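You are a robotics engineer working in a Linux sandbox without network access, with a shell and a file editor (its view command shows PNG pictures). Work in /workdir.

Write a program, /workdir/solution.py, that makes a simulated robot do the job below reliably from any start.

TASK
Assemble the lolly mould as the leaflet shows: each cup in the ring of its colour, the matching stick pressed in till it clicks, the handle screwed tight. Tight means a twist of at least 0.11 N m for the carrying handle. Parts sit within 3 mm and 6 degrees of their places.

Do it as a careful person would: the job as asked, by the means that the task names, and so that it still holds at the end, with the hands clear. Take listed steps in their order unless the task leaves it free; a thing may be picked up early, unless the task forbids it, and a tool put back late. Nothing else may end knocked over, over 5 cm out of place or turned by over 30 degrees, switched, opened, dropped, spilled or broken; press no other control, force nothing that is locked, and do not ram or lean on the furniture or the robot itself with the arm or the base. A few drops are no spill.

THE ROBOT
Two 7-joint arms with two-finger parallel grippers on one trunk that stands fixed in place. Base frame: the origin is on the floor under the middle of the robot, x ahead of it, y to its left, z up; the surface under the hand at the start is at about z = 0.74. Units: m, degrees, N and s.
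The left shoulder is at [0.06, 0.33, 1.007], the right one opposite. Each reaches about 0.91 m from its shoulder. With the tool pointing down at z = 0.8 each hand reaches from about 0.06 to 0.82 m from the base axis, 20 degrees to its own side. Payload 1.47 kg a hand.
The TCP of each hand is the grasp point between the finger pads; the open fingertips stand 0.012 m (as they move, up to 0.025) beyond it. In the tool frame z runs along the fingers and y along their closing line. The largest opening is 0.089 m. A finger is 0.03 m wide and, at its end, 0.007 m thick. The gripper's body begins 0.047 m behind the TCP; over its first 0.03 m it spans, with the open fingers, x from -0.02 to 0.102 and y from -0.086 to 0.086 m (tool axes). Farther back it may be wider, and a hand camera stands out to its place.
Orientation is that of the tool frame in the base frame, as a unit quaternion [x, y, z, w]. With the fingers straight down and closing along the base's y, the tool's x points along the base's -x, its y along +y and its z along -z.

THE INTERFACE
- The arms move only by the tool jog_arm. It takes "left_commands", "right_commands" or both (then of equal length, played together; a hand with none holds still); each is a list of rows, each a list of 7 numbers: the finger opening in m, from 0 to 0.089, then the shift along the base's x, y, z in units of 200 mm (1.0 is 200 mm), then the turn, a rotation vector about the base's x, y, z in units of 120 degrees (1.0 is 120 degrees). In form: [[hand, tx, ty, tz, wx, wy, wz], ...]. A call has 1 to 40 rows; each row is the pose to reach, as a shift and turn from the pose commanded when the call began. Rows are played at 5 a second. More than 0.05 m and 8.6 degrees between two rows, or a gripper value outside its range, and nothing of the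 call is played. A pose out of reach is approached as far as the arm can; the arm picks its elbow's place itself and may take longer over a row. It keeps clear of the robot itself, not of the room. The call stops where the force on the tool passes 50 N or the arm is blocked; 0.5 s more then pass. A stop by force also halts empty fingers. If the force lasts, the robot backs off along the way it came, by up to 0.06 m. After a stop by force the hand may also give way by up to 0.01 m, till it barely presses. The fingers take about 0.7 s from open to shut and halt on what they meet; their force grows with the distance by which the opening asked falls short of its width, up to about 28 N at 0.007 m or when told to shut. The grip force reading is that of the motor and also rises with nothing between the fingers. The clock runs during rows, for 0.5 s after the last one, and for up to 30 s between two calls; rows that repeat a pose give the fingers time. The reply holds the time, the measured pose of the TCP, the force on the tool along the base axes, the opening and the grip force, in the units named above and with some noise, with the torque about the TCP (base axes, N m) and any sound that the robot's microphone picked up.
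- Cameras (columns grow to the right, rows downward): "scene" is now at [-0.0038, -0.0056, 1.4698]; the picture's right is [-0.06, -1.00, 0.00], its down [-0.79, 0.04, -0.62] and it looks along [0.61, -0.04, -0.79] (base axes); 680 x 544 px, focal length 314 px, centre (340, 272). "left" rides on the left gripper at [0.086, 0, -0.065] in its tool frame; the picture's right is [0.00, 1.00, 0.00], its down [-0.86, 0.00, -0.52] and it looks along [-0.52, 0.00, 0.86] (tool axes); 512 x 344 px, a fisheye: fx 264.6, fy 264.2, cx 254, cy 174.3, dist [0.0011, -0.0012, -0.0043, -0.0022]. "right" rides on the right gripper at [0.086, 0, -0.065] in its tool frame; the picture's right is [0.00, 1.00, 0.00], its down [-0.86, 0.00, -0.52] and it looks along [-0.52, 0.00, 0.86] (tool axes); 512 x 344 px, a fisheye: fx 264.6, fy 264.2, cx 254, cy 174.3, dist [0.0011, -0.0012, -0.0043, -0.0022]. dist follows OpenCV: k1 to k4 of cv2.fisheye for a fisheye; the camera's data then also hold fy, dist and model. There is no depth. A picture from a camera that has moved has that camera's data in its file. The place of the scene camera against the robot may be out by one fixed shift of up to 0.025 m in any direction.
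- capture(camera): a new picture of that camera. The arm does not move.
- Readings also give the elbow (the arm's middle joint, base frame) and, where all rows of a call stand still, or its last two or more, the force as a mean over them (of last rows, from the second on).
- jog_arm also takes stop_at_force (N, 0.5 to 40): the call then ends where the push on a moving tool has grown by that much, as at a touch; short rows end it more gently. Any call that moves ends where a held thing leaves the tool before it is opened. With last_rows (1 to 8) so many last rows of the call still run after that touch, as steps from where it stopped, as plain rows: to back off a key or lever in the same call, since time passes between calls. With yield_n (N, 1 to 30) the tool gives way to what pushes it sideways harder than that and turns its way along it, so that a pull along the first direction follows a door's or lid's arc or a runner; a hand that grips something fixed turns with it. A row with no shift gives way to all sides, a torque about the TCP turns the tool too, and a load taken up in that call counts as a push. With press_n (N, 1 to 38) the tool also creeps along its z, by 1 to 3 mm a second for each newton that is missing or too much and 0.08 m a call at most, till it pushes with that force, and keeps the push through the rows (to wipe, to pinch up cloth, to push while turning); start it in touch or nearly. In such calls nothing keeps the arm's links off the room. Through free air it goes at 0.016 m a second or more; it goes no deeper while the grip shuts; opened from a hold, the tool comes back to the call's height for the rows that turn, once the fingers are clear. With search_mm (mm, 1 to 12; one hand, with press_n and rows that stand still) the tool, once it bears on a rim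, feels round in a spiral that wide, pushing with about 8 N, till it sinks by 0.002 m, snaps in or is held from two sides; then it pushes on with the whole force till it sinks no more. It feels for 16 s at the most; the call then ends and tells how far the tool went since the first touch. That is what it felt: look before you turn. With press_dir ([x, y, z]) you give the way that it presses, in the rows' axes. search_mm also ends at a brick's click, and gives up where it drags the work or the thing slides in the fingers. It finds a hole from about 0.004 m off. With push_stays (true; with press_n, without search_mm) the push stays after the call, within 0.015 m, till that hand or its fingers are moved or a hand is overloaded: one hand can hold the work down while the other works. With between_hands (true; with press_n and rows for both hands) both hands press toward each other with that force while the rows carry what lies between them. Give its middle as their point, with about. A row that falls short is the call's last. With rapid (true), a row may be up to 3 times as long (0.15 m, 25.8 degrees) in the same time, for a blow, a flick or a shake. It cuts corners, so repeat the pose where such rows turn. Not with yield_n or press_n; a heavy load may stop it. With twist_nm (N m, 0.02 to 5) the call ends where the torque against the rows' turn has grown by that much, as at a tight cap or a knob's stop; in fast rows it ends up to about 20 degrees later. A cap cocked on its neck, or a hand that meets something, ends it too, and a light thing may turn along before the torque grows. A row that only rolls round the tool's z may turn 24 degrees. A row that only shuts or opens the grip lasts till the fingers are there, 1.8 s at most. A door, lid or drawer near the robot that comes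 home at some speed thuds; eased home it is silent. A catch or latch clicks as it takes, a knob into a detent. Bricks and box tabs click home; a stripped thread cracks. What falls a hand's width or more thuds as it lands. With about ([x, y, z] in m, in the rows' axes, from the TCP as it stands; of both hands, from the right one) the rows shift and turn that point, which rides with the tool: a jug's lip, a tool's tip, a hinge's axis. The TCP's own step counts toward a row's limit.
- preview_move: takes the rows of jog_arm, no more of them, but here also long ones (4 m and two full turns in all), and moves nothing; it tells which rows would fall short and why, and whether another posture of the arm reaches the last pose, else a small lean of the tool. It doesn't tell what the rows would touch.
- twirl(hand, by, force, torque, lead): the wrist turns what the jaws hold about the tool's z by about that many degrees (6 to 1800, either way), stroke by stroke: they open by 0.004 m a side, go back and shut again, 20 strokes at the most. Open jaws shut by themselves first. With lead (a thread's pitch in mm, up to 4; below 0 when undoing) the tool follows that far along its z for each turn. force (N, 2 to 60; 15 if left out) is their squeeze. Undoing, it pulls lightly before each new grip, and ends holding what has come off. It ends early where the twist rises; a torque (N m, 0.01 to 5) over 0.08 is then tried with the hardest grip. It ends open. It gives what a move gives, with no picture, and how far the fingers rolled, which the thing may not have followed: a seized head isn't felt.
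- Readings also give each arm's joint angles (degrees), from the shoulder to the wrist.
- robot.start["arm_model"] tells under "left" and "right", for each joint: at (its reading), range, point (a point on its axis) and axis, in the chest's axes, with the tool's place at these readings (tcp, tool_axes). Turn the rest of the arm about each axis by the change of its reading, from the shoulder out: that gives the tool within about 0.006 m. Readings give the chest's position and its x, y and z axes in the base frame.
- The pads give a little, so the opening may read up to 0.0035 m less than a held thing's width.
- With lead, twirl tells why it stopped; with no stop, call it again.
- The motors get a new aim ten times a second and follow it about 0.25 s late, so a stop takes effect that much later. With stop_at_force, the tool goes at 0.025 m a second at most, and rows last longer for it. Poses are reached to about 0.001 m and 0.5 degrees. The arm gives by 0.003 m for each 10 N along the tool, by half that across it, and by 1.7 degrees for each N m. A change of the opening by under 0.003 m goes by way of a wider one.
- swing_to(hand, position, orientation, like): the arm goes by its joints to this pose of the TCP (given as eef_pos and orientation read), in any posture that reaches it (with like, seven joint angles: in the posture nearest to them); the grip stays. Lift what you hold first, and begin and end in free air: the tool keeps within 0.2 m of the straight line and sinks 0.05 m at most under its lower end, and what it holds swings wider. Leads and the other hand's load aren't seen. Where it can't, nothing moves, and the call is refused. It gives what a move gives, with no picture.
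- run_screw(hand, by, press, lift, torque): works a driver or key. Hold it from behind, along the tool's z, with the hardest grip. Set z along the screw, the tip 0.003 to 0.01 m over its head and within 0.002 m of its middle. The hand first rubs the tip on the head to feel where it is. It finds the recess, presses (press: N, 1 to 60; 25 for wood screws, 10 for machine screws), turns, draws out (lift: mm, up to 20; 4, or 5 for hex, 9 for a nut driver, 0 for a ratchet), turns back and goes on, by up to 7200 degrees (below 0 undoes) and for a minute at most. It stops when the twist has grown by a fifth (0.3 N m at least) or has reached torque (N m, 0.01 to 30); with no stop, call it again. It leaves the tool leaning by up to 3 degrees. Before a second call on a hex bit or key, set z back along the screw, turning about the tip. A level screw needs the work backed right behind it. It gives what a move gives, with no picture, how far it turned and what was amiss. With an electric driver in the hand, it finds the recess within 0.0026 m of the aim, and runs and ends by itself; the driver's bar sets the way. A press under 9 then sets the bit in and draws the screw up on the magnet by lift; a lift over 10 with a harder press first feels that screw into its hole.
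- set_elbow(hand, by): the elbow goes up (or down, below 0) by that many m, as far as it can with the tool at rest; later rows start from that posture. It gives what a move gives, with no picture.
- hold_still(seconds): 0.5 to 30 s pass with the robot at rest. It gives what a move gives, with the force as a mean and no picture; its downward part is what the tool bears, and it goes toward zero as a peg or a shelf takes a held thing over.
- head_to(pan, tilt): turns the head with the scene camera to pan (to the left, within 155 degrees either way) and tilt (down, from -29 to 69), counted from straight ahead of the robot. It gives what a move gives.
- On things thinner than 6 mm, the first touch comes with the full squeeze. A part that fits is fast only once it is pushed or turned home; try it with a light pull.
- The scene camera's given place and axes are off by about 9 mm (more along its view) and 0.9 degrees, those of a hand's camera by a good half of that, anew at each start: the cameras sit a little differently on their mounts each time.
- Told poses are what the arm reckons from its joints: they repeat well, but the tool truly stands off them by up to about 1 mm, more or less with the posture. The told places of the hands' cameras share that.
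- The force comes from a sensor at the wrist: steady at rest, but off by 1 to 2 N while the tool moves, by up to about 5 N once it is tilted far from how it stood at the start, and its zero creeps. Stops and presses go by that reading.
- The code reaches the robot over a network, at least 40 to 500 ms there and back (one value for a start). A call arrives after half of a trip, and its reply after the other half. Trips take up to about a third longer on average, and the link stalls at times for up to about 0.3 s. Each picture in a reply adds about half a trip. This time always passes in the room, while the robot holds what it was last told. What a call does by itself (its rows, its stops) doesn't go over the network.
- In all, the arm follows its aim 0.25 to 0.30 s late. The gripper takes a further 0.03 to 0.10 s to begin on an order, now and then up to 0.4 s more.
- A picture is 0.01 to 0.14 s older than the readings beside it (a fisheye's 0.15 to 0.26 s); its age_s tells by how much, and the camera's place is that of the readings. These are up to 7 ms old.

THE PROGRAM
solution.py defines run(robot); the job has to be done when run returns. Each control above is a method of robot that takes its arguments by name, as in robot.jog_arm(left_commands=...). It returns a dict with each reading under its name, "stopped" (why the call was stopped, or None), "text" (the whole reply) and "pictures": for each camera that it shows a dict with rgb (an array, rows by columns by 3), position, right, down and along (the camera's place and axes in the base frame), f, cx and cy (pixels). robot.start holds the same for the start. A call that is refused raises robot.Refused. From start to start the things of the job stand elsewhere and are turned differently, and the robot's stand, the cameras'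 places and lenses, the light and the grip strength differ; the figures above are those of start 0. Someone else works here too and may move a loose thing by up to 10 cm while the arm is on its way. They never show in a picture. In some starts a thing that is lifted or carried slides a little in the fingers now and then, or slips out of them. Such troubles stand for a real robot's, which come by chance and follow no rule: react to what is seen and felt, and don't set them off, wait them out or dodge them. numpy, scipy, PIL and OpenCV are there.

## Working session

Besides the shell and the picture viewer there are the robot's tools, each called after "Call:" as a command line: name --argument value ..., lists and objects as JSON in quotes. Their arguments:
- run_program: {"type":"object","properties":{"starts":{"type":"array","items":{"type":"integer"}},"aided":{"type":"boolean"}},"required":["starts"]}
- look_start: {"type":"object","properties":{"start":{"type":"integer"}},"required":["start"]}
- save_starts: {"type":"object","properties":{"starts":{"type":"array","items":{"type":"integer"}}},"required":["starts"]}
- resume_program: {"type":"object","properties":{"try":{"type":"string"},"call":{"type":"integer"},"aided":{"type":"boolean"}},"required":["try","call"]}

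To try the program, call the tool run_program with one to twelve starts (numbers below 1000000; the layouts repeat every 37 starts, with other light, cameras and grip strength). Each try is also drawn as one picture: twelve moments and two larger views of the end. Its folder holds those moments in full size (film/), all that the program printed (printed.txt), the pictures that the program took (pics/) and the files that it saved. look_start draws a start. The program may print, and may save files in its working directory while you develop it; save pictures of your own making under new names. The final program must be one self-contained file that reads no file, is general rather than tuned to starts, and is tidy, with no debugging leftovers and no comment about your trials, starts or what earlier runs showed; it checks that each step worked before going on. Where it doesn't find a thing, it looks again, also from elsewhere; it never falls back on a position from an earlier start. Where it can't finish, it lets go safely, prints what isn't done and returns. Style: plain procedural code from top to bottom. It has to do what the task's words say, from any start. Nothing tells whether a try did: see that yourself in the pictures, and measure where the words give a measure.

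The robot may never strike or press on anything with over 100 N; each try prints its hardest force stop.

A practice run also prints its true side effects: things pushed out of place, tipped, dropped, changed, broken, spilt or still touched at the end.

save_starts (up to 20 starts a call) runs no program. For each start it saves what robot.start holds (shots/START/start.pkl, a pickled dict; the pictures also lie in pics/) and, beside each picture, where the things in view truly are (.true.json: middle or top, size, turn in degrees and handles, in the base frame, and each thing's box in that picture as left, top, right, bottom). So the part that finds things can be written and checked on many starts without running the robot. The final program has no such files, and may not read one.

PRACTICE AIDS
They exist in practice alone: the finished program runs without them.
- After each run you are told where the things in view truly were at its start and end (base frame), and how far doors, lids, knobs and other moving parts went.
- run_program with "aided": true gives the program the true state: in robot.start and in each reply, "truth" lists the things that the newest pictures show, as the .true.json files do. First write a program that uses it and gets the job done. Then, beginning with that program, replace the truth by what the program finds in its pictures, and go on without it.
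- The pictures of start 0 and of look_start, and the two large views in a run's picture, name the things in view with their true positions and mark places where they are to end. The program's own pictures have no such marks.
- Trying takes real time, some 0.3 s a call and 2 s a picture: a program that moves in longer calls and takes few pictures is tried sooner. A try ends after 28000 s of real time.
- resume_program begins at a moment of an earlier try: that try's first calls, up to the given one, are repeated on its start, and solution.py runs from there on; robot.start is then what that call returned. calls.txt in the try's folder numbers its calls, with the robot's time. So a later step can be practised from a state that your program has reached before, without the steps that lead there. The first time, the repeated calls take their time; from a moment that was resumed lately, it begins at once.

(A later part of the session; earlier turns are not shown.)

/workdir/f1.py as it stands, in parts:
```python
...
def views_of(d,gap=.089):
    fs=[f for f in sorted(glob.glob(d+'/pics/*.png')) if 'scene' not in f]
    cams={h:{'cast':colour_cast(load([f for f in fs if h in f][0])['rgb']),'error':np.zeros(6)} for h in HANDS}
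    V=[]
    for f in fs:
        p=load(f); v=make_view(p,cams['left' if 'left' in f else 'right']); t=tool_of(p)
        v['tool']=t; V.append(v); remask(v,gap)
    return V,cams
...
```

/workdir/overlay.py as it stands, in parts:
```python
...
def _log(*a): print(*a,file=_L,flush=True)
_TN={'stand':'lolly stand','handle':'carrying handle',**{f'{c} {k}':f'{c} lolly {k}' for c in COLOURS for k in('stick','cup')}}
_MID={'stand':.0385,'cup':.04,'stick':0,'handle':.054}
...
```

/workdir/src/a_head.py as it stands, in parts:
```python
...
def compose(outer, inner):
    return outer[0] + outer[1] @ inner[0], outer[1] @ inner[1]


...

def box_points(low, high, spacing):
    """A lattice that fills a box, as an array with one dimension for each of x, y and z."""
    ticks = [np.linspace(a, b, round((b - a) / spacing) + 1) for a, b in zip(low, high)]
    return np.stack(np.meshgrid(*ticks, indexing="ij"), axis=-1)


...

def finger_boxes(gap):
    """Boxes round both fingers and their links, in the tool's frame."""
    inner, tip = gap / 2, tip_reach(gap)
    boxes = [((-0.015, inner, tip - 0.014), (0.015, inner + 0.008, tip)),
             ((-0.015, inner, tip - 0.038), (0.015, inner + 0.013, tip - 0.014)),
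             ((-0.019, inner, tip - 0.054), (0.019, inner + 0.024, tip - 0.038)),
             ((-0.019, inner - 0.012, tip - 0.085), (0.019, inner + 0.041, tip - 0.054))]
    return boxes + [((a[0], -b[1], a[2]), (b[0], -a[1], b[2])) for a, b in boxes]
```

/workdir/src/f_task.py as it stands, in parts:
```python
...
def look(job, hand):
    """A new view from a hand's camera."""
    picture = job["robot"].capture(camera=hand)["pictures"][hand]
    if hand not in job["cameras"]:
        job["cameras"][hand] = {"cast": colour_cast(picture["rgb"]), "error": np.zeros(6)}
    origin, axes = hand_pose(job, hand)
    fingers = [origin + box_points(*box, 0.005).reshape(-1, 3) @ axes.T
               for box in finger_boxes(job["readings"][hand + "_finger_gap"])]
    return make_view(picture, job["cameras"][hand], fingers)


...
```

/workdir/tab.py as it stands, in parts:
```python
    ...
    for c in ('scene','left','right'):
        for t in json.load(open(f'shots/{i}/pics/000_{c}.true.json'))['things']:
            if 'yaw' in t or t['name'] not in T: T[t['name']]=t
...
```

```bash
cd /workdir; cp -r src src_v1; cut -c1-260 runs/010_start0/log.txt | grep -v "pic " | sed -n '1,400p' | awk 'NR>14' | grep -v "   find" | head -130
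```

```text
  #18 t42 jog_a l n20  p[0.6197, -0.055, 0.9501] F[0.1, -0.2, 0.1] T0.0 g0.0888 j[12, 51, 40, 55, -20, 80, -70] left joints allow a turn about the tool's z of: [110.0, -260.0]
  #20 t46 jog_a l n14  p[0.5903, 0.0017, 0.95] F[0.1, -0.2, -0.1] T0.01 g0.0888 j[4, 15, 28, 115, -16, 22, 11] left joints allow a turn about the tool's z of: [210.0, -210.0]
  #22 t50 jog_a l n14  p[0.6532, 0.001, 0.9493] F[0.0, -0.2, 0.2] T0.01 g0.0888 j[28, 46, 8, 54, -16, 80, 84] left joints allow a turn about the tool's z of: [270.0, -100.0]
  #24 t56 jog_a l n20  p[0.3302, 0.6001, 1.0506] F[0.0, -0.5, 0.4] T0.02 g0.0888 j[-9, -22, -30, 122, -11, 78, 10] left joints allow a turn about the tool's z of: [240.0, -170.0]
  #25 t62 jog_a r n21  p[0.6522, -0.0503, 0.9505] F[0.0, 0.3, 0.0] T0.0 g0.0888 j[40, 38, -18, 68, 1, 72, 78] right joints allow a turn about the tool's z of: [110.0, -270.0]
  #27 t66 jog_a r n14  p[0.5885, -0.0473, 0.9503] F[-0.4, 0.2, 0.5] T-0.03 g0.0888 j[31, 9, -3, 121, 1, 20, -1] right joints allow a turn about the tool's z of: [220.0, -180.0]
  #29 t70 jog_a r n14  p[0.622, 0.007, 0.9495] F[-0.3, 0.3, -0.2] T0.0 g0.0888 j[20, 38, 12, 68, 2, 72, -79] right joints allow a turn about the tool's z of: [270.0, -100.0]
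STAND sup 0.74
SURVEY cams {'left': array([-2.5, -1.9, -0. ,  6.3,  3.9, -1.6]), 'right': array([ 3.4,  6.4,  9. , -3.4,  4.5, -6.5])} board [ 0.637 -0.03   0.748] 0.8
    stand [ 0.6358 -0.0203  0.7866] tilt 0.1 ERR [-1.2 -0.3 -0.4] ttilt 0
    red stick [ 0.6699 -0.2236  0.81  ] tilt 0.0 ERR [-1.1 -0.6  0. ] ttilt 0
    orange stick [ 0.5499 -0.2872  0.8101] tilt 0.0 ERR [-1.1 -0.2  0.1] ttilt 0
    yellow stick [ 0.55   -0.2234  0.8103] tilt 0.0 ERR [-1.  -0.4  0.3] ttilt 0
    green stick [ 0.61  -0.287  0.81 ] tilt 0.0 ERR [-1. -0.  0.] ttilt 0
    blue stick [ 0.61   -0.2232  0.8102] tilt 0.0 ERR [-1.  -0.2  0.2] ttilt 0
    purple stick [ 0.6702 -0.2871  0.8101] tilt 0.1 ERR [-0.8 -0.1  0.1] ttilt 0
    red cup [0.4847 0.2463 0.788 ] tilt 0.0 ERR [-1.3 -0.7 -1. ] ttilt 0
    orange cup [0.4259 0.0002 0.7798] tilt 0.0 ERR [-1.1 -0.8 -0.2] ttilt 0
    yellow cup [ 0.7993 -0.0447  0.7886] tilt 2.1 ERR [-0.7 -0.7  0.6] ttilt 0
    green cup [0.7719 0.292  0.788 ] tilt 0.0 ERR [-1.1 -1.  -1. ] ttilt 0
    blue cup [0.591  0.1331 0.7879] tilt 0.1 ERR [-1.  -0.9 -0.1] ttilt 0
    purple cup [0.7676 0.1835 0.7878] tilt 0.0 ERR [-1.4 -0.5 -1.2] ttilt 0
    handle [ 0.458  -0.1335  0.7941] tilt 0.1 ERR [-1.  -0.5  0.1] ttilt 0
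  #31 t103 jog_a r n11  p[0.4896, -0.2659, 1.0222] F[-0.2, 0.0, -0.2] T0.0 g0.0888 j[10, -12, -3, 122, 3, 66, -33] right joints allow a turn about the tool's z of: [210.0, -140.0]
  #32 t106 jog_a r n11  p[0.3304, -0.6004, 1.0503] F[-0.1, 0.2, -0.3] T0.01 g0.0888 j[-21, -20, -20, 122, -7, 77, 7] right joints allow a turn about the tool's z of: [180.0, -240.0]
  #33 preview ['left_commands'] every row is in reach {'stopped': None, 'every row is in reach': '', 'truth': [{'name': 'lolly stand', 'centre': [0.637, -0.02, 0.787], 'size': [0.17, 0.17, 0.077], 'yaw': -100.0, 'tilt': 0, 'foot_top_z': [0.748, 0.825]}, {'name
PLAN 1330 {'cost': np.float64(0.05), 'name': 'blue cup', 'hand': 'left', 'grasp': array([  0.591 ,   0.1331,   0.8302, -20.3374,   0.    ]), 'hold': np.float64(0.0823075359538551), 'place': array([  0.5794,  -0.0405,   0.8383, -20.5136,   0.0265]), 'goal': (ar
  #34 t112 jog_a l n20  p[0.5913, 0.1338, 0.8997] F[0.2, -0.3, 0.0] T0.01 g0.0508 j[19, 22, 2, 100, 0, 58, 0] left joints allow a turn about the tool's z of: [210.0, -210.0]
TRACK blue cup 0.89 [0.5905 0.1334 0.7878] tilt 0.1 ERR [-1.5 -0.6 -0.2] ttilt 0
  #36 t113 jog_a l n2  p[0.5903, 0.1328, 0.8712] F[0.0, -0.4, 0.1] T0.01 g0.0508 j[19, 24, 1, 102, -1, 54, 1] left joints allow a turn about the tool's z of: [210.0, -210.0]
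  #37 t116 jog_a l n10 {'stop_at_force': 5} p[0.5903, 0.1337, 0.8292] F[0.1, -0.5, 0.3] T0.02 g0.0508 j[19, 27, 1, 104, -1, 49, 1] left joints allow a turn about the tool's z of: [210.0, -210.0]
  #38 t118 jog_a l n2  p[0.5903, 0.1337, 0.8295] F[0.3, -0.4, 0.2] T0.01 g0.0352 j[19, 27, 1, 104, -1, 49, 1] left joints allow a turn about the tool's z of: [210.0, -210.0]
  #39 t119 jog_a l n4  p[0.5899, 0.1332, 0.8892] F[0.0, -0.6, -0.1] T0.0 g0.0352 j[19, 22, 2, 101, 0, 57, 0] left joints allow a turn about the tool's z of: [210.0, -210.0]
  #40 t122 jog_a l n11  p[0.5797, -0.0404, 1.0005] F[0.3, -0.5, -0.1] T0.01 g0.0352 j[32, 36, 6, 62, -4, 83, 16] left joints allow a turn about the tool's z of: [200.0, -170.0]
LOAD blue cup like 0.76 moved [-5.5  0.6 -2. ] axis [ 0.11   0.004 -0.994] [ 0.5786 -0.0407  0.9606] tilt 6.5 ERR [-2.4 -0.7  1.6] ttilt 0 | prior  [-1.1 -0.3 -0.2] ttilt 0
TSTAND 0.74 [ 0.6357 -0.0202  0.7866] tilt 0.1 ERR [-1.3 -0.2 -0.4] ttilt 0 yaw 79.8 -100.0
AIM [  0.576   -0.0387   0.8357 -20.5136   6.3194]
  #42 t125 jog_a l n7  p[0.576, -0.0385, 0.9024] F[0.4, -0.6, -0.1] T0.02 g0.0352 j[31, 30, 6, 88, -6, 56, 19] left joints allow a turn about the tool's z of: [210.0, -170.0]
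LOAD blue cup like 0.7 moved [4.8 0.2 0.8] axis [ 0.027  0.011 -1.   ] [ 0.5804 -0.0415  0.8623] tilt 4.9 ERR [-1.6 -1.5  0.3] ttilt 6 | prior  [-2.8 -0.6  0.7] ttilt 6
TSTAND 0.74 [ 0.6354 -0.0204  0.7866] tilt 0.1 ERR [-1.6 -0.4 -0.4] ttilt 0 yaw 79.8 -100.0
AIM [  0.5776  -0.0394   0.8364 -20.5136   1.5263]
  #44 t127 jog_a l n2  p[0.5776, -0.0394, 0.9037] F[0.2, -0.5, 0.0] T0.01 g0.0352 j[31, 35, 6, 79, -4, 65, 18] left joints allow a turn about the tool's z of: [210.0, -170.0]
  #45 t131 jog_a l n13 {'stop_at_force': 5} p[0.5777, -0.0392, 0.844] F[0.1, -0.6, 0.0] T0.01 g0.0352 j[31, 38, 6, 84, -5, 57, 18] left joints allow a turn about the tool's z of: [210.0, -180.0]
  #46 t133 jog_a l n9 {'stop_at_force': 4} p[0.5779, -0.0402, 0.8375] F[0.4, -0.5, 0.5] T0.01 g0.0352 j[31, 39, 6, 84, -5, 56, 18] left joints allow a turn about the tool's z of: [210.0, -180.0] | stopped in row 9 (left hand): the force on the tool changed by 
  #47 t135 jog_a l n2  p[0.5779, -0.0402, 0.8375] F[0.3, -0.4, 0.1] T0.01 g0.0448 j[31, 39, 6, 84, -5, 56, 18] left joints allow a turn about the tool's z of: [210.0, -180.0]
  #48 t136 jog_a l n4  p[0.578, -0.0404, 0.8869] F[0.2, -0.3, -0.5] T0.01 g0.0448 j[31, 36, 6, 81, -5, 62, 18] left joints allow a turn about the tool's z of: [210.0, -170.0]
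WORK ['blue cup'] cpu 34
  #49 preview ['left_commands'] every row is in reach {'stopped': None, 'every row is in reach': '', 'truth': [{'name': 'lolly stand', 'centre': [0.637, -0.02, 0.787], 'size': [0.17, 0.17, 0.077], 'yaw': -100.0, 'tilt': 0, 'foot_top_z': [0.748, 0.825]}, {'name
PLAN 965 {'cost': np.float64(0.46), 'name': 'red cup', 'hand': 'left', 'grasp': array([  0.4847,   0.2462,   0.8329, -71.1532,  12.    ]), 'hold': np.float64(0.08489504447463454), 'place': array([  0.646 ,   0.0387,   0.841 , -41.4331,  12.0206]), 'goal': (arr
  #50 t141 jog_a l n17  p[0.4846, 0.2463, 0.9005] F[-0.2, -0.5, 0.1] T0.02 g0.0516 j[11, -5, -4, 136, 15, 45, -75] left joints allow a turn about the tool's z of: [100.0, -250.0]
TRACK red cup 0.61 [0.4844 0.2461 0.788 ] tilt 0.1 ERR [-1.6 -0.9 -1. ] ttilt 0
  #52 t143 jog_a l n2  p[0.4843, 0.2462, 0.8725] F[0.3, -0.3, -0.2] T0.0 g0.0516 j[11, -2, -4, 138, 16, 40, -76] left joints allow a turn about the tool's z of: [100.0, -250.0]
  #53 t146 jog_a l n9 {'stop_at_force': 5} p[0.4851, 0.2463, 0.8335] F[0.0, -0.5, 0.1] T0.01 g0.0516 j[11, 3, -3, 140, 20, 34, -79] left joints allow a turn about the tool's z of: [90.0, -250.0]
  #54 t148 jog_a l n2  p[0.485, 0.2464, 0.8337] F[0.2, -0.7, 0.1] T0.01 g0.036 j[11, 3, -3, 140, 20, 34, -80] left joints allow a turn about the tool's z of: [90.0, -250.0]
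  #55 t149 jog_a l n4  p[0.4842, 0.2465, 0.8934] F[0.1, -0.6, -0.7] T0.0 g0.036 j[10, -5, -4, 137, 16, 44, -75] left joints allow a turn about the tool's z of: [100.0, -250.0]
  #56 t153 jog_a l n13  p[0.6465, 0.0382, 0.9999] F[0.4, -0.4, -0.1] T0.0 g0.036 j[22, 27, 4, 78, 1, 63, -16] left joints allow a turn about the tool's z of: [170.0, -200.0]
LOAD red cup like 0.54 moved [ 0.   0.  -1.2] axis [ 0.208  0.014 -0.978] [0.6458 0.0383 0.9554] tilt 1.2 ERR [-1.2 -0.7  0.4] ttilt 1 | prior  [-0.5 -0.4 -0.8] ttilt 1
TSTAND 0.71 [ 0.6357 -0.0205  0.7866] tilt 0.1 ERR [-1.3 -0.5 -0.4] ttilt 0 yaw 79.8 -100.0
AIM [  0.6467   0.0383   0.8407 -41.4331  12.0268]
  #58 t156 jog_a l n7  p[0.6464, 0.0381, 0.9078] F[0.3, -0.5, -0.1] T0.02 g0.036 j[24, 30, 2, 89, 3, 49, -18] left joints allow a turn about the tool's z of: [180.0, -210.0]
LOAD red cup like 0.59 moved [-0.6  0.2  0.2] axis [ 0.214  0.014 -0.977] [0.6453 0.038  0.863 ] tilt 0.8 ERR [-1.7 -1.  -0. ] ttilt 1 | prior  [-1.4 -1.1  0.3] ttilt 1
TSTAND 0.72 [ 0.6355 -0.0206  0.7866] tilt 0.1 ERR [-1.5 -0.6 -0.4] ttilt 0 yaw 79.8 -100.0
AIM [  0.6467   0.0383   0.841  -41.4331  12.36  ]
  #60 t157 jog_a l n2  p[0.6464, 0.038, 0.9079] F[0.3, -0.4, -0.1] T0.01 g0.036 j[24, 30, 2, 89, 3, 49, -17] left joints allow a turn about the tool's z of: [180.0, -210.0]
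  #61 t161 jog_a l n13 {'stop_at_force': 5} p[0.6474, 0.0388, 0.8488] F[0.5, -0.6, 0.1] T0.01 g0.036 j[24, 35, 2, 92, 3, 41, -18] left joints allow a turn about the tool's z of: [190.0, -220.0]
  #62 t164 jog_a l n9 {'stop_at_force': 4} p[0.6473, 0.0386, 0.8415] F[0.3, -0.6, 0.7] T0.01 g0.036 j[24, 35, 2, 93, 3, 40, -18] left joints allow a turn about the tool's z of: [190.0, -220.0] | stopped in row 9 (left hand): the force on the tool changed by as
  #63 t165 jog_a l n2  p[0.6473, 0.0387, 0.8415] F[0.3, -0.6, 0.0] T0.01 g0.0444 j[24, 35, 2, 93, 3, 40, -18] left joints allow a turn about the tool's z of: [190.0, -220.0]
  #64 t167 jog_a l n4  p[0.6475, 0.0387, 0.8917] F[0.4, -0.5, -0.3] T0.01 g0.0444 j[23, 31, 3, 90, 3, 46, -18] left joints allow a turn about the tool's z of: [190.0, -210.0]
WORK ['blue cup', 'red cup'] cpu 35
  #65 t172 jog_a l n20  p[0.3291, 0.6002, 1.0493] F[0.5, -0.5, 0.0] T0.0 g0.0444 j[-9, -22, -30, 122, -11, 78, 10] left joints allow a turn about the tool's z of: [240.0, -170.0]
  #66 preview ['right_commands'] every row is in reach {'stopped': None, 'every row is in reach': '', 'truth': [{'name': 'lolly stand', 'centre': [0.637, -0.02, 0.787], 'size': [0.17, 0.17, 0.077], 'yaw': -100.0, 'tilt': 0, 'foot_top_z': [0.748, 0.826]}, {'nam
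PLAN 599 {'cost': np.float64(0.93), 'name': 'orange cup', 'hand': 'right', 'grasp': array([  0.426 ,   0.0002,   0.8261, -17.9385,  24.    ]), 'hold': np.float64(0.0863070976678295), 'place': array([  0.692 ,  -0.0002,   0.8424, -17.4467,  24.0036]), 'goal': (
  #67 t176 jog_a r n11  p[0.3957, -0.1879, 1.0156] F[-0.4, 0.1, 0.0] T0.01 g0.0508 j[-2, -34, 27, 140, 3, 60, 48] right joints allow a turn about the tool's z of: [170.0, -280.0]
  #68 t179 jog_a r n11  p[0.4262, -0.0003, 0.8997] F[-0.1, 0.1, 0.4] T0.01 g0.0508 j[-8, 8, 59, 127, -41, 47, 96] right joints allow a turn about the tool's z of: [80.0, -290.0]
TRACK orange cup 0.73 [0.4258 0.0003 0.7798] tilt 0.1 ERR [-1.2 -0.7 -0.2] ttilt 0
  #70 t181 jog_a r n2  p[0.4253, 0.0006, 0.8668] F[-0.3, 0.1, 0.3] T0.02 g0.0508 j[-5, 14, 56, 128, -49, 46, 103] right joints allow a turn about the tool's z of: [70.0, -290.0]
  #71 t184 jog_a r n10 {'stop_at_force': 5} p[0.4263, 0.0, 0.8264] F[0.0, 0.0, 0.3] T0.01 g0.0508 j[-1, 20, 52, 128, -59, 45, 110] right joints allow a turn about the tool's z of: [70.0, -290.0]
  #72 t186 jog_a r n2  p[0.4265, 0.0008, 0.8261] F[-0.3, -0.8, 2.9] T0.03 g0.0352 j[-1, 21, 52, 128, -59, 46, 111] right joints allow a turn about the tool's z of: [70.0, -290.0]
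  #73 t188 jog_a r n4  p[0.426, 0.0008, 0.8855] F[-0.4, -0.2, 0.2] T0.03 g0.0352 j[-6, 10, 57, 127, -45, 47, 100] right joints allow a turn about the tool's z of: [80.0, -290.0]
  #74 t191 jog_a r n13  p[0.6925, 0.0001, 1.0001] F[0.0, -0.1, 0.0] T0.02 g0.0352 j[10, 45, 43, 61, -52, 74, 69] right joints allow a turn about the tool's z of: [110.0, -240.0]
LOAD orange cup like 0.6 moved [-26.6  -0.9 -18.7] axis [ 0.763  0.026 -0.646] [0.6774 0.0044 0.9561] tilt 25.8 ERR [-14.6   4.4   2.1] ttilt 0 | prior  [-0.4  0.1 -0.2] ttilt 0
TSTAND 0.72 [ 0.6357 -0.0204  0.7866] tilt 0.1 ERR [-1.3 -0.4 -0.4] ttilt 0 yaw 79.9 -100.0
AIM [  0.687    0.0007   0.8426 -17.4467  49.715 ]
  #76 t194 jog_a r n10  p[0.6864, 0.0003, 0.9099] F[0.1, -0.1, 0.8] T0.03 g0.0352 j[12, 39, 33, 90, -84, 55, 104] right joints allow a turn about the tool's z of: [70.0, -280.0]
LOAD orange cup like 0.57 moved [11.6 -0.1 10.3] axis [ 0.621  0.027 -0.783] [ 0.6982 -0.0033  0.8648] tilt 11.2 ERR [-6.8  1.7 -3.2] ttilt 25 | prior  [-14.    3.9  -4.6] ttilt 25
TSTAND 0.68 [ 0.636  -0.0204  0.7866] tilt 0.1 ERR [-1.  -0.4 -0.4] ttilt 0 yaw 79.7 -100.0
AIM [  0.6889  -0.       0.8428 -17.4467  38.4164]
  #78 t197 jog_a r n3  p[0.6895, 0.0005, 0.9098] F[-0.3, 0.0, 0.4] T0.03 g0.0352 j[9, 42, 37, 84, -71, 56, 92] right joints allow a turn about the tool's z of: [80.0, -260.0]
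  #79 t198 jog_a r n13 {'stop_at_force': 5} p[0.6889, 0.0005, 0.8969] F[-0.3, 0.4, 1.1] T0.02 g0.0352 j[8, 44, 38, 84, -74, 56, 93] right joints allow a turn about the tool's z of: [80.0, -270.0] | stopped in row 5 (right hand): the force on the tool changed b
  #80 t200 jog_a r n20 {'stop_at_force': 4} p[0.6889, 0.0005, 0.8968] F[-0.1, 0.1, 1.3] T0.02 g0.0352 j[8, 43, 38, 84, -74, 56, 93] right joints allow a turn about the tool's z of: [80.0, -270.0] | stopped in row 4 (right hand): the force on the tool changed b
  #81 t217 jog_a r n3 {'press_n': 8, 'press_dir': [0, 0, -1], 'search_mm': 5} p[0.6923, -0.0034, 0.8942] F[0.4, 4.9, 7.2] T0.04 g0.0348 j[8, 42, 36, 86, -73, 52, 93] right joints allow a turn about the tool's z of: [80.0, -270.0] | the right tool went since th
SETBACK the orange cup didn't go in last like 0.426095416937586 sup 0.677843860803006
WORK ['blue cup', 'red cup'] cpu 36
  #82 t222 jog_a r n21  p[0.3301, -0.6056, 1.0425] F[0.1, 0.4, -0.3] T0.02 g0.0348 j[-39, -18, -5, 122, -3, 76, 1] right joints allow a turn about the tool's z of: [180.0, -240.0]
  #83 t226 jog_a l n16  p[0.4802, 0.3298, 0.9998] F[0.6, -0.4, -0.2] T0.01 g0.0444 j[11, -28, -11, 147, -9, 36, 6] left joints allow a turn about the tool's z of: [220.0, -220.0] | right joints allow a turn about the tool's z of: [190.0, -220.0]
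  #83 t226 jog_a r n16  p[0.4803, -0.1101, 1.0006] F[-0.5, -0.2, 0.3] T0.03 g0.0348 j[-18, -21, 46, 135, 5, 38, 27] left joints allow a turn about the tool's z of: [220.0, -220.0] | right joints allow a turn about the tool's z of: [190.0, -220.0]
  #86 t230 jog_a l n9  p[0.4796, 0.1096, 1.0005] F[0.7, -0.1, -0.1] T0.0 g0.0444 j[15, -15, 16, 134, -13, 39, 40] left joints allow a turn about the tool's z of: [230.0, -190.0] | right joints allow a turn about the tool's z of: [220.0, -220.0]
  #86 t230 jog_a r n9  p[0.4801, -0.3303, 0.9994] F[-0.4, 0.0, 0.2] T0.02 g0.0348 j[-15, -29, 14, 147, 12, 36, -8] left joints allow a turn about the tool's z of: [230.0, -190.0] | right joints allow a turn about the tool's z of: [220.0, -220.0]
  #89 t234 jog_a l n9  p[0.7003, 0.1111, 0.9998] F[0.8, -0.3, -0.2] T0.01 g0.0444 j[10, 21, 13, 95, -25, 38, 37] left joints allow a turn about the tool's z of: [230.0, -180.0] | right joints allow a turn about the tool's z of: [180.0, -210.0]
  #89 t234 jog_a r n9  p[0.6998, -0.3299, 0.9999] F[-0.1, 0.2, 0.2] T0.0 g0.0348 j[-16, 13, 17, 107, -7, 30, 5] left joints allow a turn about the tool's z of: [230.0, -180.0] | right joints allow a turn about the tool's z of: [180.0, -210.0]
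  #92 t237 jog_a l n9  p[0.6997, 0.3295, 0.9998] F[0.8, -0.3, -0.4] T0.01 g0.0444 j[-12, 13, 13, 108, -5, 30, 4] left joints allow a turn about the tool's z of: [210.0, -180.0] | right joints allow a turn about the tool's z of: [180.0, -230.0]
  #92 t237 jog_a r n9  p[0.7005, -0.1097, 1.0] F[-0.3, -0.2, 0.3] T0.03 g0.0348 j[5, 22, 19, 94, -28, 39, 38] left joints allow a turn about the tool's z of: [210.0, -180.0] | right joints allow a turn about the tool's z of: [180.0, -230.0]
  #95 t244 jog_a r n16  p[0.3539, -0.5686, 1.0473] F[-1.4, -1.7, -0.5] T0.02 g0.0 j[-23, -22, -13, 125, -5, 74, 8] right joints allow a turn about the tool's z of: [180.0, -240.0] | heard: thud | stopped in row 16 (right hand): the held thing left the tool; th
  #96 t245 swing r n0  p[0.3296, -0.6006, 1.0504] F[0.0, 0.0, -0.1] T0.0 g0.0 j[-20, -21, -21, 122, -7, 77, 7] 
  #97 t250 jog_a l n20  p[0.6234, -0.0505, 0.9495] F[0.5, -0.3, -0.2] T-0.01 g0.0444 j[14, 49, 33, 55, -15, 79, -72] left joints allow a turn about the tool's z of: [110.0, -260.0]
  #99 t254 jog_a l n14  p[0.5941, 0.005, 0.9504] F[0.6, -0.1, -0.3] T-0.01 g0.0444 j[14, 14, 18, 115, -10, 22, 7] left joints allow a turn about the tool's z of: [210.0, -180.0]
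  #101 t258 jog_a l n14  p[0.6576, 0.0054, 0.9496] F[0.6, -0.3, 0.0] T0.02 g0.0444 j[32, 45, 0, 55, -10, 78, 82] left joints allow a turn about the tool's z of: [270.0, -100.0]
STAND sup 0.67
SURVEY cams {'left': array([-2.5, -1.9, -0. ,  6.3,  3.9, -1.6]), 'right': array([ 3.4,  6.4,  9. , -3.4,  4.5, -6.5])} board [ 0.637 -0.03   0.748] 0.8
    stand [ 0.6359 -0.0204  0.7865] tilt 0.0 ERR [-1.1 -0.4 -0.5] ttilt 0
    red cup [0.6466 0.0386 0.796 ] tilt 0.0 ERR [-1.4 -0.4  0. ] ttilt 0
    orange cup [0.4258 0.0003 0.7798] tilt 0.1 ERR [ 17.8 490.3  23.8] ttilt 87
    blue cup [ 0.5795 -0.0407  0.796 ] tilt 0.0 ERR [-1.5  0.3 -0. ] ttilt 0
    red stick [ 0.6695 -0.2233  0.8101] tilt 0.0 ERR [-1.5 -0.3  0.1] ttilt 0
    orange stick [ 0.55   -0.2871  0.8101] tilt 0.0 ERR [-1.  -0.1  0.1] ttilt 0
    yellow stick [ 0.55   -0.2236  0.8102] tilt 0.0 ERR [-1.  -0.6  0.2] ttilt 0
    green stick [ 0.6099 -0.2871  0.8101] tilt 0.1 ERR [-1.1 -0.1  0.1] ttilt 0
    blue stick [ 0.6099 -0.2235  0.8102] tilt 0.0 ERR [-1.1 -0.5  0.2] ttilt 0
    purple stick [ 0.6699 -0.287   0.8101] tilt 0.0 ERR [-1.1 -0.   0.1] ttilt 0
    yellow cup [ 0.799  -0.0445  0.7801] tilt 0.0 ERR [-1.  -0.5 -7.9] ttilt 0
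    green cup [0.772 0.292 0.788] tilt 0.0 ERR [-1. -1. -1.] ttilt 0
    purple cup [0.768  0.184  0.7878] tilt 0.0 ERR [-1.   0.  -1.2] ttilt 0
    handle [ 0.4576 -0.1337  0.794 ] tilt 0.1 ERR [-1.4 -0.7  0. ] ttilt 0
  #103 t283 jog_a l n19  p[0.3299, 0.6002, 1.0502] F[0.2, 0.0, -0.5] T0.01 g0.0444 j[-1, -24, -36, 122, -14, 78, 13] left joints allow a turn about the tool's z of: [240.0, -170.0]
  #104 preview ['right_commands'] every row is in reach {'stopped': None, 'every row is in reach': '', 'truth': [{'name': 'lolly stand', 'centre': [0.637, -0.02, 0.787], 'size': [0.17, 0.17, 0.077], 'yaw': -100.0, 'tilt': 0, 'foot_top_z': [0.748, 0.825]}, {'na
PLAN 3 {'cost': np.float64(0.94), 'name': 'orange cup', 'hand': 'right', 'grasp': array([  0.3298,  -0.5999,   1.0505, -45.1778,   0.2117]), 'hold': np.float64(0.0863070976678295), 'place': array([  0.689 ,   0.001 ,   0.8427, -32.4487,  38.4164]), 'goal': (ar
  #105 t288 jog_a r n21  p[0.6891, 0.0004, 0.9994] F[0.0, 0.0, 0.5] T0.01 g0.0 j[23, 41, 25, 65, -56, 73, 89] right joints allow a turn about the tool's z of: [90.0, -260.0]
SETBACK the orange cup has left the fingers last like 0.001180428360836612 sup 0.3177143657686615
  #106 t293 jog_a r n19  p[0.3293, -0.5996, 1.0501] F[-0.2, 0.2, 0.3] T0.0 g0.0 j[-20, -21, -21, 122, -7, 77, 7] right joints allow a turn about the tool's z of: [180.0, -240.0]
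```

View /workdir/runs/010_start9/film.png

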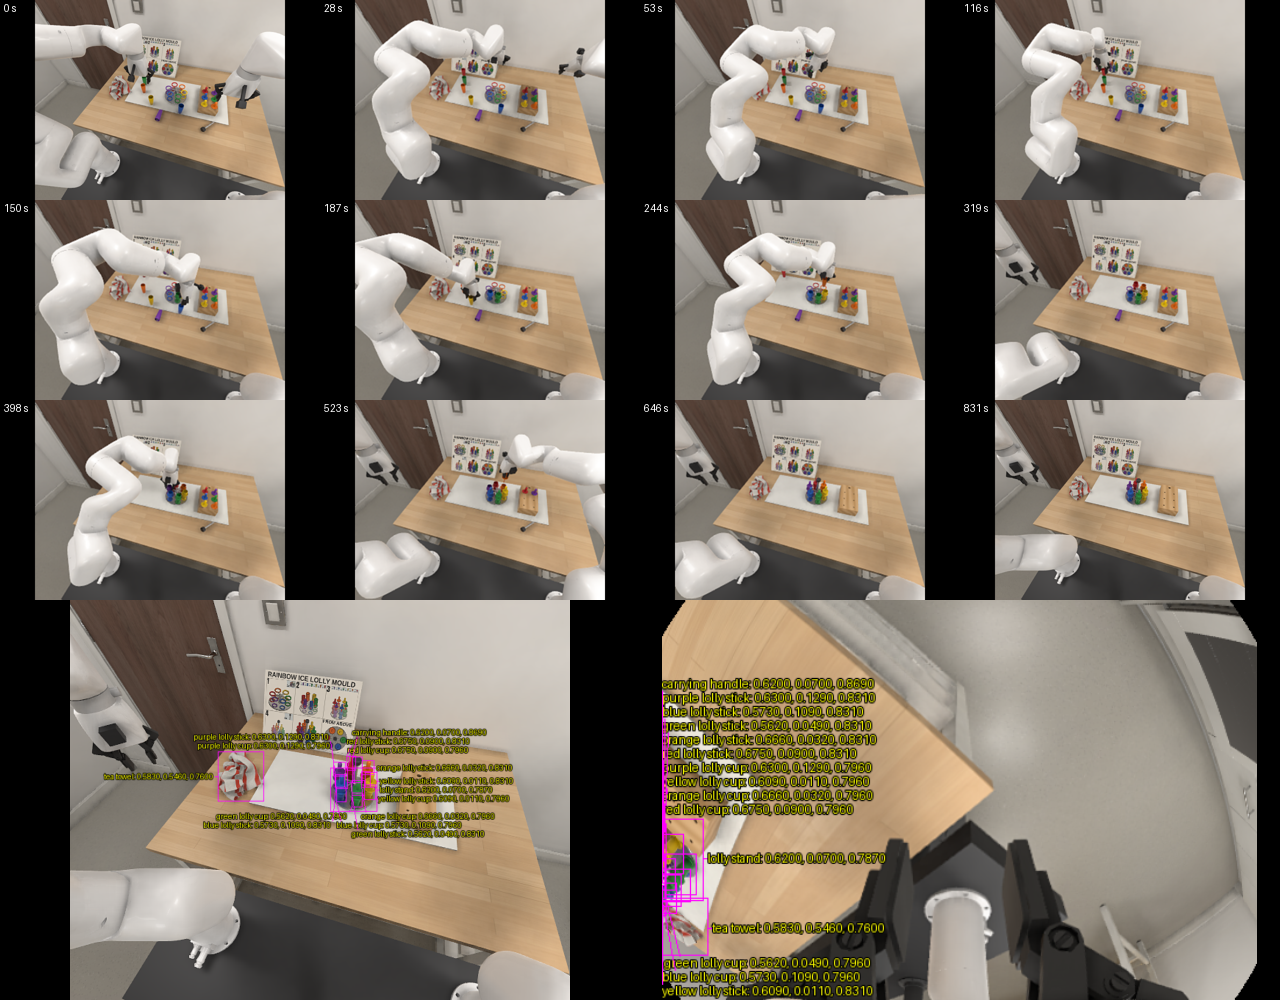

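```bash
cd /workdir; cat > dev.py <<'E'
import numpy as np, json, cv2, pickle, glob
from PIL import Image
np.set_printoptions(precision=4,suppress=True,linewidth=200)
def load(f):
    f=f.replace('.png','')
    d=json.load(open(f+'.json')); d={k:(np.array(v) if isinstance(v,list) else v) for k,v in d.items()}
    d['rgb']=np.array(Image.open(f+'.png').convert('RGB')); return d
def truth(i):
    T={}
    for c in ('scene','left','right'):
        for t in json.load(open(f'shots/{i}/pics/000_{c}.true.json'))['things']: T[t['name']]=t
    return T
def src(*names):
    g={}
    exec('\n'.join(open(f).read() for f in sorted(glob.glob('/workdir/src/*.py')) if not names or f.split('/')[-1][0] in names),g)
    return g
COL=("red", "orange", "yellow", "green", "blue", "purple")
TN={'stand':'lolly stand','handle':'carrying handle',**{f'{c} {k}':f'{c} lolly {k}' for c in COL for k in('stick','cup')}}
MID={'stand':.0385,'cup':.04,'stick':0,'handle':.054}
def events(d):
    E=pickle.load(open(d+'/events.pkl','rb')); fs=[f for f in sorted(glob.glob(d+'/pics/*.png')) if not f.split('/')[-1].startswith('000')]
    for e,f in zip(E,fs): e['file']=f; assert e['hand'] in f,(e['hand'],f)
    for e in E: e['cams']=e['cams'] if len(e['cams'])==2 and np.any(e['cams']['left']['error']) else E[min(15,len(E)-1)]['cams']
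    return E
def view_of(g,e):
    o,A=e['tool']; fing=[o+g['box_points'](*b,.005).reshape(-1,3)@A.T for b in g['finger_boxes'](e['gap'])]
    return g['make_view'](load(e['file']),e['cams'][e['hand']],fing)
def draw(g,view,things,scale=3,reach=2,box=None,mask=True):
    im=cv2.resize(np.clip(view['rgb']*220,0,255).astype(np.uint8),None,fx=scale,fy=scale,interpolation=cv2.INTER_CUBIC)
    if mask:
        cs,_=cv2.findContours(cv2.resize(view['open'],None,fx=scale,fy=scale,interpolation=0),cv2.RETR_LIST,cv2.CHAIN_APPROX_SIMPLE); cv2.drawContours(im,cs,-1,(0,160,0),1)
    for n,pose in things:
        m=g['match'](g['pieces'](n) if isinstance(n,str) else n,pose,view,reach)
        if not len(m[0]): continue
        uv=g['project'](view,m[0])[0]
        for (u,v),o,c in zip(uv,m[3],m[4]):
            cv2.circle(im,(int((u+.5)*scale*8),int((v+.5)*scale*8)),8,(0,255,255) if c>.3 and abs(o)<1 else (255,0,255),-1,cv2.LINE_AA,3)
    if box: im=im[box[1]*scale:box[3]*scale,box[0]*scale:box[2]*scale]
    return im
def tile(ims,cols,out):
    h=max(i.shape[0] for i in ims); w=max(i.shape[1] for i in ims)
    W=np.zeros((h*((len(ims)+cols-1)//cols),w*min(cols,len(ims)),3),np.uint8)
    for k,i in enumerate(ims): W[k//cols*h:k//cols*h+i.shape[0],k%cols*w:k%cols*w+i.shape[1]]=i
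    Image.fromarray(W).save(out)
E
cat > lg.sh <<'E'
#!/bin/bash
# lg.sh dir [pattern] : compact log
sed -E 's/(left|right) joints allow a turn about the tool.s z of: \[[^]]*\]( \| )?//g; s/\{.stopped.: None, .every row.*//; s/np.float64//g; s/array//g; s/ +/ /g; s/stopped in row [0-9]+ \((left|right) hand\): the force on the tool changed by as much as was asked[^|]*/FSTOP/; s/\{.stop_at_force.: ([0-9]+)\}/sf\1/; s/jog_a //; s/.goal.:.*//' $1/log.txt | grep -E "${2:-.}" | cut -c1-${3:-240}
E
chmod +x lg.sh; ls runs/010_start0/pics | head -8; cat > g1.py <<'E'
from dev import *
G=src(); globals().update(G)
ims=[]
for st,ns in (('0',(16,17,22,23)),('9',(16,17))):
    E=events('runs/010_start'+st)
    for n in ns:
        e=E[n-1]; v=view_of(G,e); l=e['load']
        if n in (17,23): l=E[n-2]['load']
        ims.append(draw(G,v,[(l['name'],compose(e['tool'],l['held']))],3,box=(170,100,340,344)))
tile(ims,3,'v/a.png')
E
python g1.py; for s in 9 12; do ./lg.sh runs/010_start$s "^LOAD|^TRACK|SETB" | sed -E 's/\[ ?0\.[0-9]+ +-?0\.[0-9]+ +[01]\.[0-9]+ ?\]//' ; done
```

```text
000_left.json
000_left.png
000_right.json
000_right.png
000_scene.json
000_scene.png
008_left.json
008_left.png
TRACK green cup 0.79  tilt 0.1 ERR [-0.2 -0.9 -1.3] ttilt 0
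LOAD green cup like 0.67 moved [-3.6 0.1 -1.2] axis [ 0.077 0.008 -0.997]  tilt 4.5 ERR [-1.8 -1. -0.5] ttilt 1 | prior [-0.7 -0.8 -1.5] ttilt 1
LOAD green cup like 0.57 moved [ 3.3 -1.1 -0. ] axis [ 0.024 0.025 -0.999]  tilt 3.4 ERR [-0.3 -1. -0.9] ttilt 4 | prior [-1.5 -1.1 -1.1] ttilt 4
TRACK blue cup 0.75  tilt 0.1 ERR [-0.7 -1.7 -0.3] ttilt 0
LOAD blue cup like 0.65 moved [-1.4 -0.2 -0.4] axis [ 0.024 0.015 -1. ]  tilt 1.7 ERR [-0.6 -1.3 -0.2] ttilt 1 | prior [ 0. -1.6 -0.6] ttilt 1
LOAD blue cup like 0.71 moved [ 0.2 -0.1 -0.4] axis [ 0.02 0.016 -1. ]  tilt 1.0 ERR [-0.4 -1.5 -0.2] ttilt 2 | prior [-0.4 -1.5 -0.6] ttilt 2
TRACK yellow cup 0.81  tilt 0.0 ERR [-1.5 -0.6 0. ] ttilt 0
LOAD yellow cup like 0.61 moved [-1.5 0.4 -0.6] axis [ 0.045 0. -0.999]  tilt 2.6 ERR [-1.2 -0.7 0.1] ttilt 1 | prior [-1.4 -0.2 -0.5] ttilt 1
LOAD yellow cup like 0.7 moved [-0.8 -1.7 0.5] axis [ 0.066 0.034 -0.997]  tilt 2.3 ERR [-0.6 -0. -0.6] ttilt 3 | prior [-0.7 -0.4 -0.1] ttilt 3
TRACK orange cup 0.54  tilt 0.1 ERR [-0.1 -0.6 -1.3] ttilt 0
LOAD orange cup like 0.31 moved [0. 0. 0.] axis [ 0.208 -0. -0.978]  tilt 0.4 ERR [-0.1 -0.6 -0.9] ttilt 1 | prior [-0.1 -0.6 -0.9] ttilt 1
LOAD orange cup like 0.49 moved [-6.6 0.2 -2.8] axis [ 0.315 0.003 -0.949]  tilt 6.6 ERR [-2.6 -0.5 0.2] ttilt 1 | prior [ 0.1 -0.6 -0.9] ttilt 1
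TRACK red cup 0.88  tilt 0.0 ERR [-1.2 -0.1 -1.1] ttilt 0
LOAD red cup like 0.55 moved [-2.6 -0.8 -2.8] axis [ 0.46 0.011 -0.888]  tilt 3.2 ERR [-1.8 -1. 0.1] ttilt 0 | prior [-0.6 -0.5 -1.3] ttilt 0
LOAD red cup like 0.5 moved [ 0.1 -0.1 -0.1] axis [ 0.458 0.015 -0.889]  tilt 1.0 ERR [-1.7 -1.8 0.1] ttilt 3 | prior [-1.7 -1.7 -0.1] ttilt 3
TRACK purple cup 0.89  tilt 87.3 ERR [ 0. -0.5 -0.9] ttilt 87
LOAD purple cup like 0.86 moved [-2.6 0.6 3.2] axis [-0.675 -0.004 -0.738]  tilt 5.2 ERR [-1.3 -0.4 -0. ] ttilt 1 | prior [-0.5 -0.2 0.4] ttilt 1
LOAD purple cup like 0.51 moved [-0. -0.1 -0.8] axis [-0.681 0.003 -0.732]  tilt 0.6 ERR [-0.7 -0.6 -0.2] ttilt 4 | prior [-0.8 -0.4 -0.8] ttilt 4
TRACK purple cup 0.86  tilt 0.1 ERR [-0.2 -0.3 -0.1] ttilt 0
LOAD purple cup like 0.58 moved [-0.5 1. -0.7] axis [ 0.022 -0.007 -1. ]  tilt 1.6 ERR [-0.2 -0.8 0.4] ttilt 1 | prior [-0.4 -0.1 -0.2] ttilt 1
LOAD purple cup like 0.58 moved [-0.2 -0.5 0.1] axis [ 0.029 0.002 -1. ]  tilt 0.2 ERR [ 0.1 -1.5 0.4] ttilt 1 | prior [-0. -1.6 0.5] ttilt 1
TRACK green stick 0.83  tilt 0.1 ERR [-0.8 -0.4 -0.2] ttilt 0
LOAD green stick like 0.82 moved [-0.4 0.7 0.6] axis [-0.081 -0.013 -0.997]  tilt 4.9 ERR [-0.2 -1. -1.9] ttilt 0 | prior [-0.1 -0.3 -1.3] ttilt 0
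LOAD green stick like 0.75 moved [ 0. -0.4 0.4] axis [-0.061 -0.003 -0.998]  tilt 1.0 ERR [-1.2 -0.8 -1.8] ttilt 4 | prior [-1. -1.2 -1.4] ttilt 4
TRACK yellow stick 0.73  tilt 0.0 ERR [-1.1 -0.3 0.1] ttilt 0
LOAD yellow stick like 0.66 moved [-2.4 0.6 3.1] axis [ 0.007 -0.014 -1. ]  tilt 0.9 ERR [-2.4 -0.1 -3.7] ttilt 0 | prior [-0. -0. -0.6] ttilt 0
LOAD yellow stick like 0.78 moved [ 2.2 -0.2 -2.5] axis [-0.032 -0.01 -0.999]  tilt 2.3 ERR [-1.3 -0.4 -1.7] ttilt 0 | prior [-3.4 -0.1 -4.2] ttilt 0
TRACK blue stick 0.83  tilt 0.0 ERR [-0.9 -0.8 -0.1] ttilt 0
LOAD blue stick like 0.63 moved [ 1. 0.7 -2.7] axis [ 0.247 -0.012 -0.969]  tilt 2.2 ERR [ 0.4 -1. 2.3] ttilt 1 | prior [-0.4 -0.7 -0.5] ttilt 1
LOAD blue stick like 0.39 moved [0. 0. 0.] axis [ 0.247 -0.012 -0.969]  tilt 0.6 ERR [-0.2 -0.9 2.7] ttilt 3 | prior [-0.2 -0.9 2.7] ttilt 3
TRACK orange stick 0.57  tilt 0.0 ERR [-0.7 -0.4 -0. ] ttilt 0
LOAD orange stick like 0.65 moved [-3.6 0.3 4.4] axis [ 0.31 -0.006 -0.951]  tilt 5.9 ERR [-3.3 -1.9 -4.5] ttilt 0 | prior [-1.2 -0.3 0.5] ttilt 0
LOAD orange stick like 0.28 moved [0. 0. 0.] axis [ 0.31 -0.006 -0.951]  tilt 0.7 ERR [-3. -1.9 -5.3] ttilt 6 | prior [-3. -1.9 -5.3] ttilt 6
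TRACK purple stick 0.89  tilt 0.0 ERR [ 0.2 -0.2 -0. ] ttilt 0
LOAD purple stick like 0.33 moved [0. 0. 0.] axis [ 0.409 0. -0.912]  tilt 0.2 ERR [ 0.2 -0.3 -0. ] ttilt 0 | prior [ 0.2 -0.3 -0. ] ttilt 0
LOAD purple stick like 0.36 moved [0. 0. 0.] axis [ 0.409 0. -0.912]  tilt 0.1 ERR [ 0.1 0. -0.1] ttilt 0 | prior [ 0.1 0. -0.1] ttilt 0
TRACK red stick 0.89  tilt 0.0 ERR [ 0.4 -0.2 -0.1] ttilt 0
LOAD red stick like 0.22 moved [0. 0. 0.] axis [ 0.404 0. -0.915]  tilt 0.3 ERR [ 0.4 -0.2 -0.5] ttilt 1 | prior [ 0.4 -0.2 -0.5] ttilt 1
LOAD red stick like 0.35 moved [0. 0. 0.] axis [ 0.404 0. -0.915]  tilt 0.3 ERR [-0.3 -0.8 -0.2] ttilt 0 | prior [-0.3 -0.8 -0.2] ttilt 0
TRACK handle 0.66  tilt 84.8 ERR [-0.5 -1.3 -1.3] ttilt 85
LOAD handle like 0.75 moved [-1.2 0.5 0.3] axis [-0.7 0.004 -0.714]  tilt 0.7 ERR [-0.7 1.1 0.2] ttilt 0 | prior [ 0.2 0.7 -0.4] ttilt 0
LOAD handle like 0.6 moved [-0.1 -0.1 0.4] axis [-0.697 0.003 -0.717]  tilt 0.2 ERR [-1.3 1.4 0.2] ttilt 0 | prior [-1.4 1.2 0.4] ttilt 0
TRACK handle 0.66  tilt 0.0 ERR [-1.4 -1. -0. ] ttilt 0
TRACK blue cup 0.69  tilt 0.0 ERR [ 0.1 -0.5 -0.2] ttilt 0
LOAD blue cup like 0.64 moved [-6.8 -0.7 -1.1] axis [ 0.127 0.009 -0.992]  tilt 7.2 ERR [-1.1 -1.5 0.3] ttilt 1 | prior [ 0.6 -0.4 -0.5] ttilt 1
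LOAD blue cup like 0.77 moved [5.9 0.1 0.6] axis [ 0.032 0.003 -0.999]  tilt 5.3 ERR [-0.2 -0.4 0.1] ttilt 7 | prior [-1.7 -1.9 0.1] ttilt 7
TRACK red cup 0.73  tilt 0.1 ERR [-0.1 -0.4 -0.3] ttilt 0
LOAD red cup like 0.47 moved [2.5 0.3 0.5] axis [ 0.174 -0. -0.985]  tilt 2.3 ERR [ 0.3 -0.5 -1. ] ttilt 0 | prior [-0.7 -0. -1.1] ttilt 0
LOAD red cup like 0.52 moved [-2.1 0.5 -0.2] axis [ 0.205 -0.007 -0.979]  tilt 2.2 ERR [ 0.3 -0.1 -1.1] ttilt 2 | prior [ 1.2 -0.1 -0.9] ttilt 2
TRACK orange cup 0.66  tilt 1.9 ERR [ 0.1 -0.1 -2.4] ttilt 0
LOAD orange cup like 0.44 moved [-10.4 0.7 -4.3] axis [ 0.343 -0.012 -0.939]  tilt 7.6 ERR [-4.4 -0.7 -1.2] ttilt 0 | prior [ 0.2 -0.7 -2.8] ttilt 0
SETBACK the orange cup can't be put in the way it is held now last like 0.03798815980306498 sup 0.7345837610474352
LOAD orange cup like 0.47 moved [ 6.1 -1. -1. ] axis [ 0.291 0.005 -0.957]  tilt 3.4 ERR [-0.3 -1. 0.4] ttilt 8 | prior [-3.5 -1.6 -2.5] ttilt 8
LOAD orange cup like 0.64 moved [ 1.3 -0.9 0.2] axis [ 0.276 0.015 -0.961]  tilt 0.9 ERR [-0.2 -0.8 1.2] ttilt 4 | prior [-0.7 -1.4 1.1] ttilt 4
TRACK green cup 0.86  tilt 0.1 ERR [-0.8 -0.2 -0.2] ttilt 0
LOAD green cup like 0.82 moved [-3.3 -0.4 -3.1] axis [ 0.474 0.013 -0.88 ]  tilt 4.6 ERR [-1.2 1.2 0.1] ttilt 1 | prior [-0.6 0.2 -1.3] ttilt 1
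LOAD green cup like 0.63 moved [-0.3 -0. 0.3] axis [ 0.475 0.016 -0.88 ]  tilt 0.6 ERR [-1.1 1.5 -0.1] ttilt 4 | prior [-1. 1.5 0.3] ttilt 4
TRACK purple cup 0.83  tilt 0.1 ERR [ 0.1 -0.2 -0.2] ttilt 0
LOAD purple cup like 0.69 moved [ 1.9 -0.3 -0.4] axis [ 0.412 0.012 -0.911]  tilt 0.7 ERR [-0.2 -0.7 0.1] ttilt 1 | prior [ 0.5 0.7 -1.1] ttilt 1
LOAD purple cup like 0.64 moved [-0.4 0.4 0.2] axis [ 0.413 0.013 -0.911]  tilt 1.1 ERR [-0.9 -1. -0.2] ttilt 1 | prior [-0.6 -1.4 0.1] ttilt 1
TRACK orange cup 0.52  tilt 0.9 ERR [-0.6 0.5 0.2] ttilt 0
LOAD orange cup like 0.53 moved [-9.4 1.1 -2.7] axis [ 0.368 -0.016 -0.93 ]  tilt 8.4 ERR [-3.9 -1.3 0.4] ttilt 1 | prior [-0.7 -1. 0.4] ttilt 1
LOAD orange cup like 0.52 moved [-2.2 0.2 1.1] axis [ 0.389 -0.022 -0.921]  tilt 2.0 ERR [-4.6 -1.4 -2.4] ttilt 9 | prior [-3.9 -1.5 -0.6] ttilt 9
SETBACK the orange cup didn't go in last like 0.026469363274662414 sup 0.6079373408488494
```

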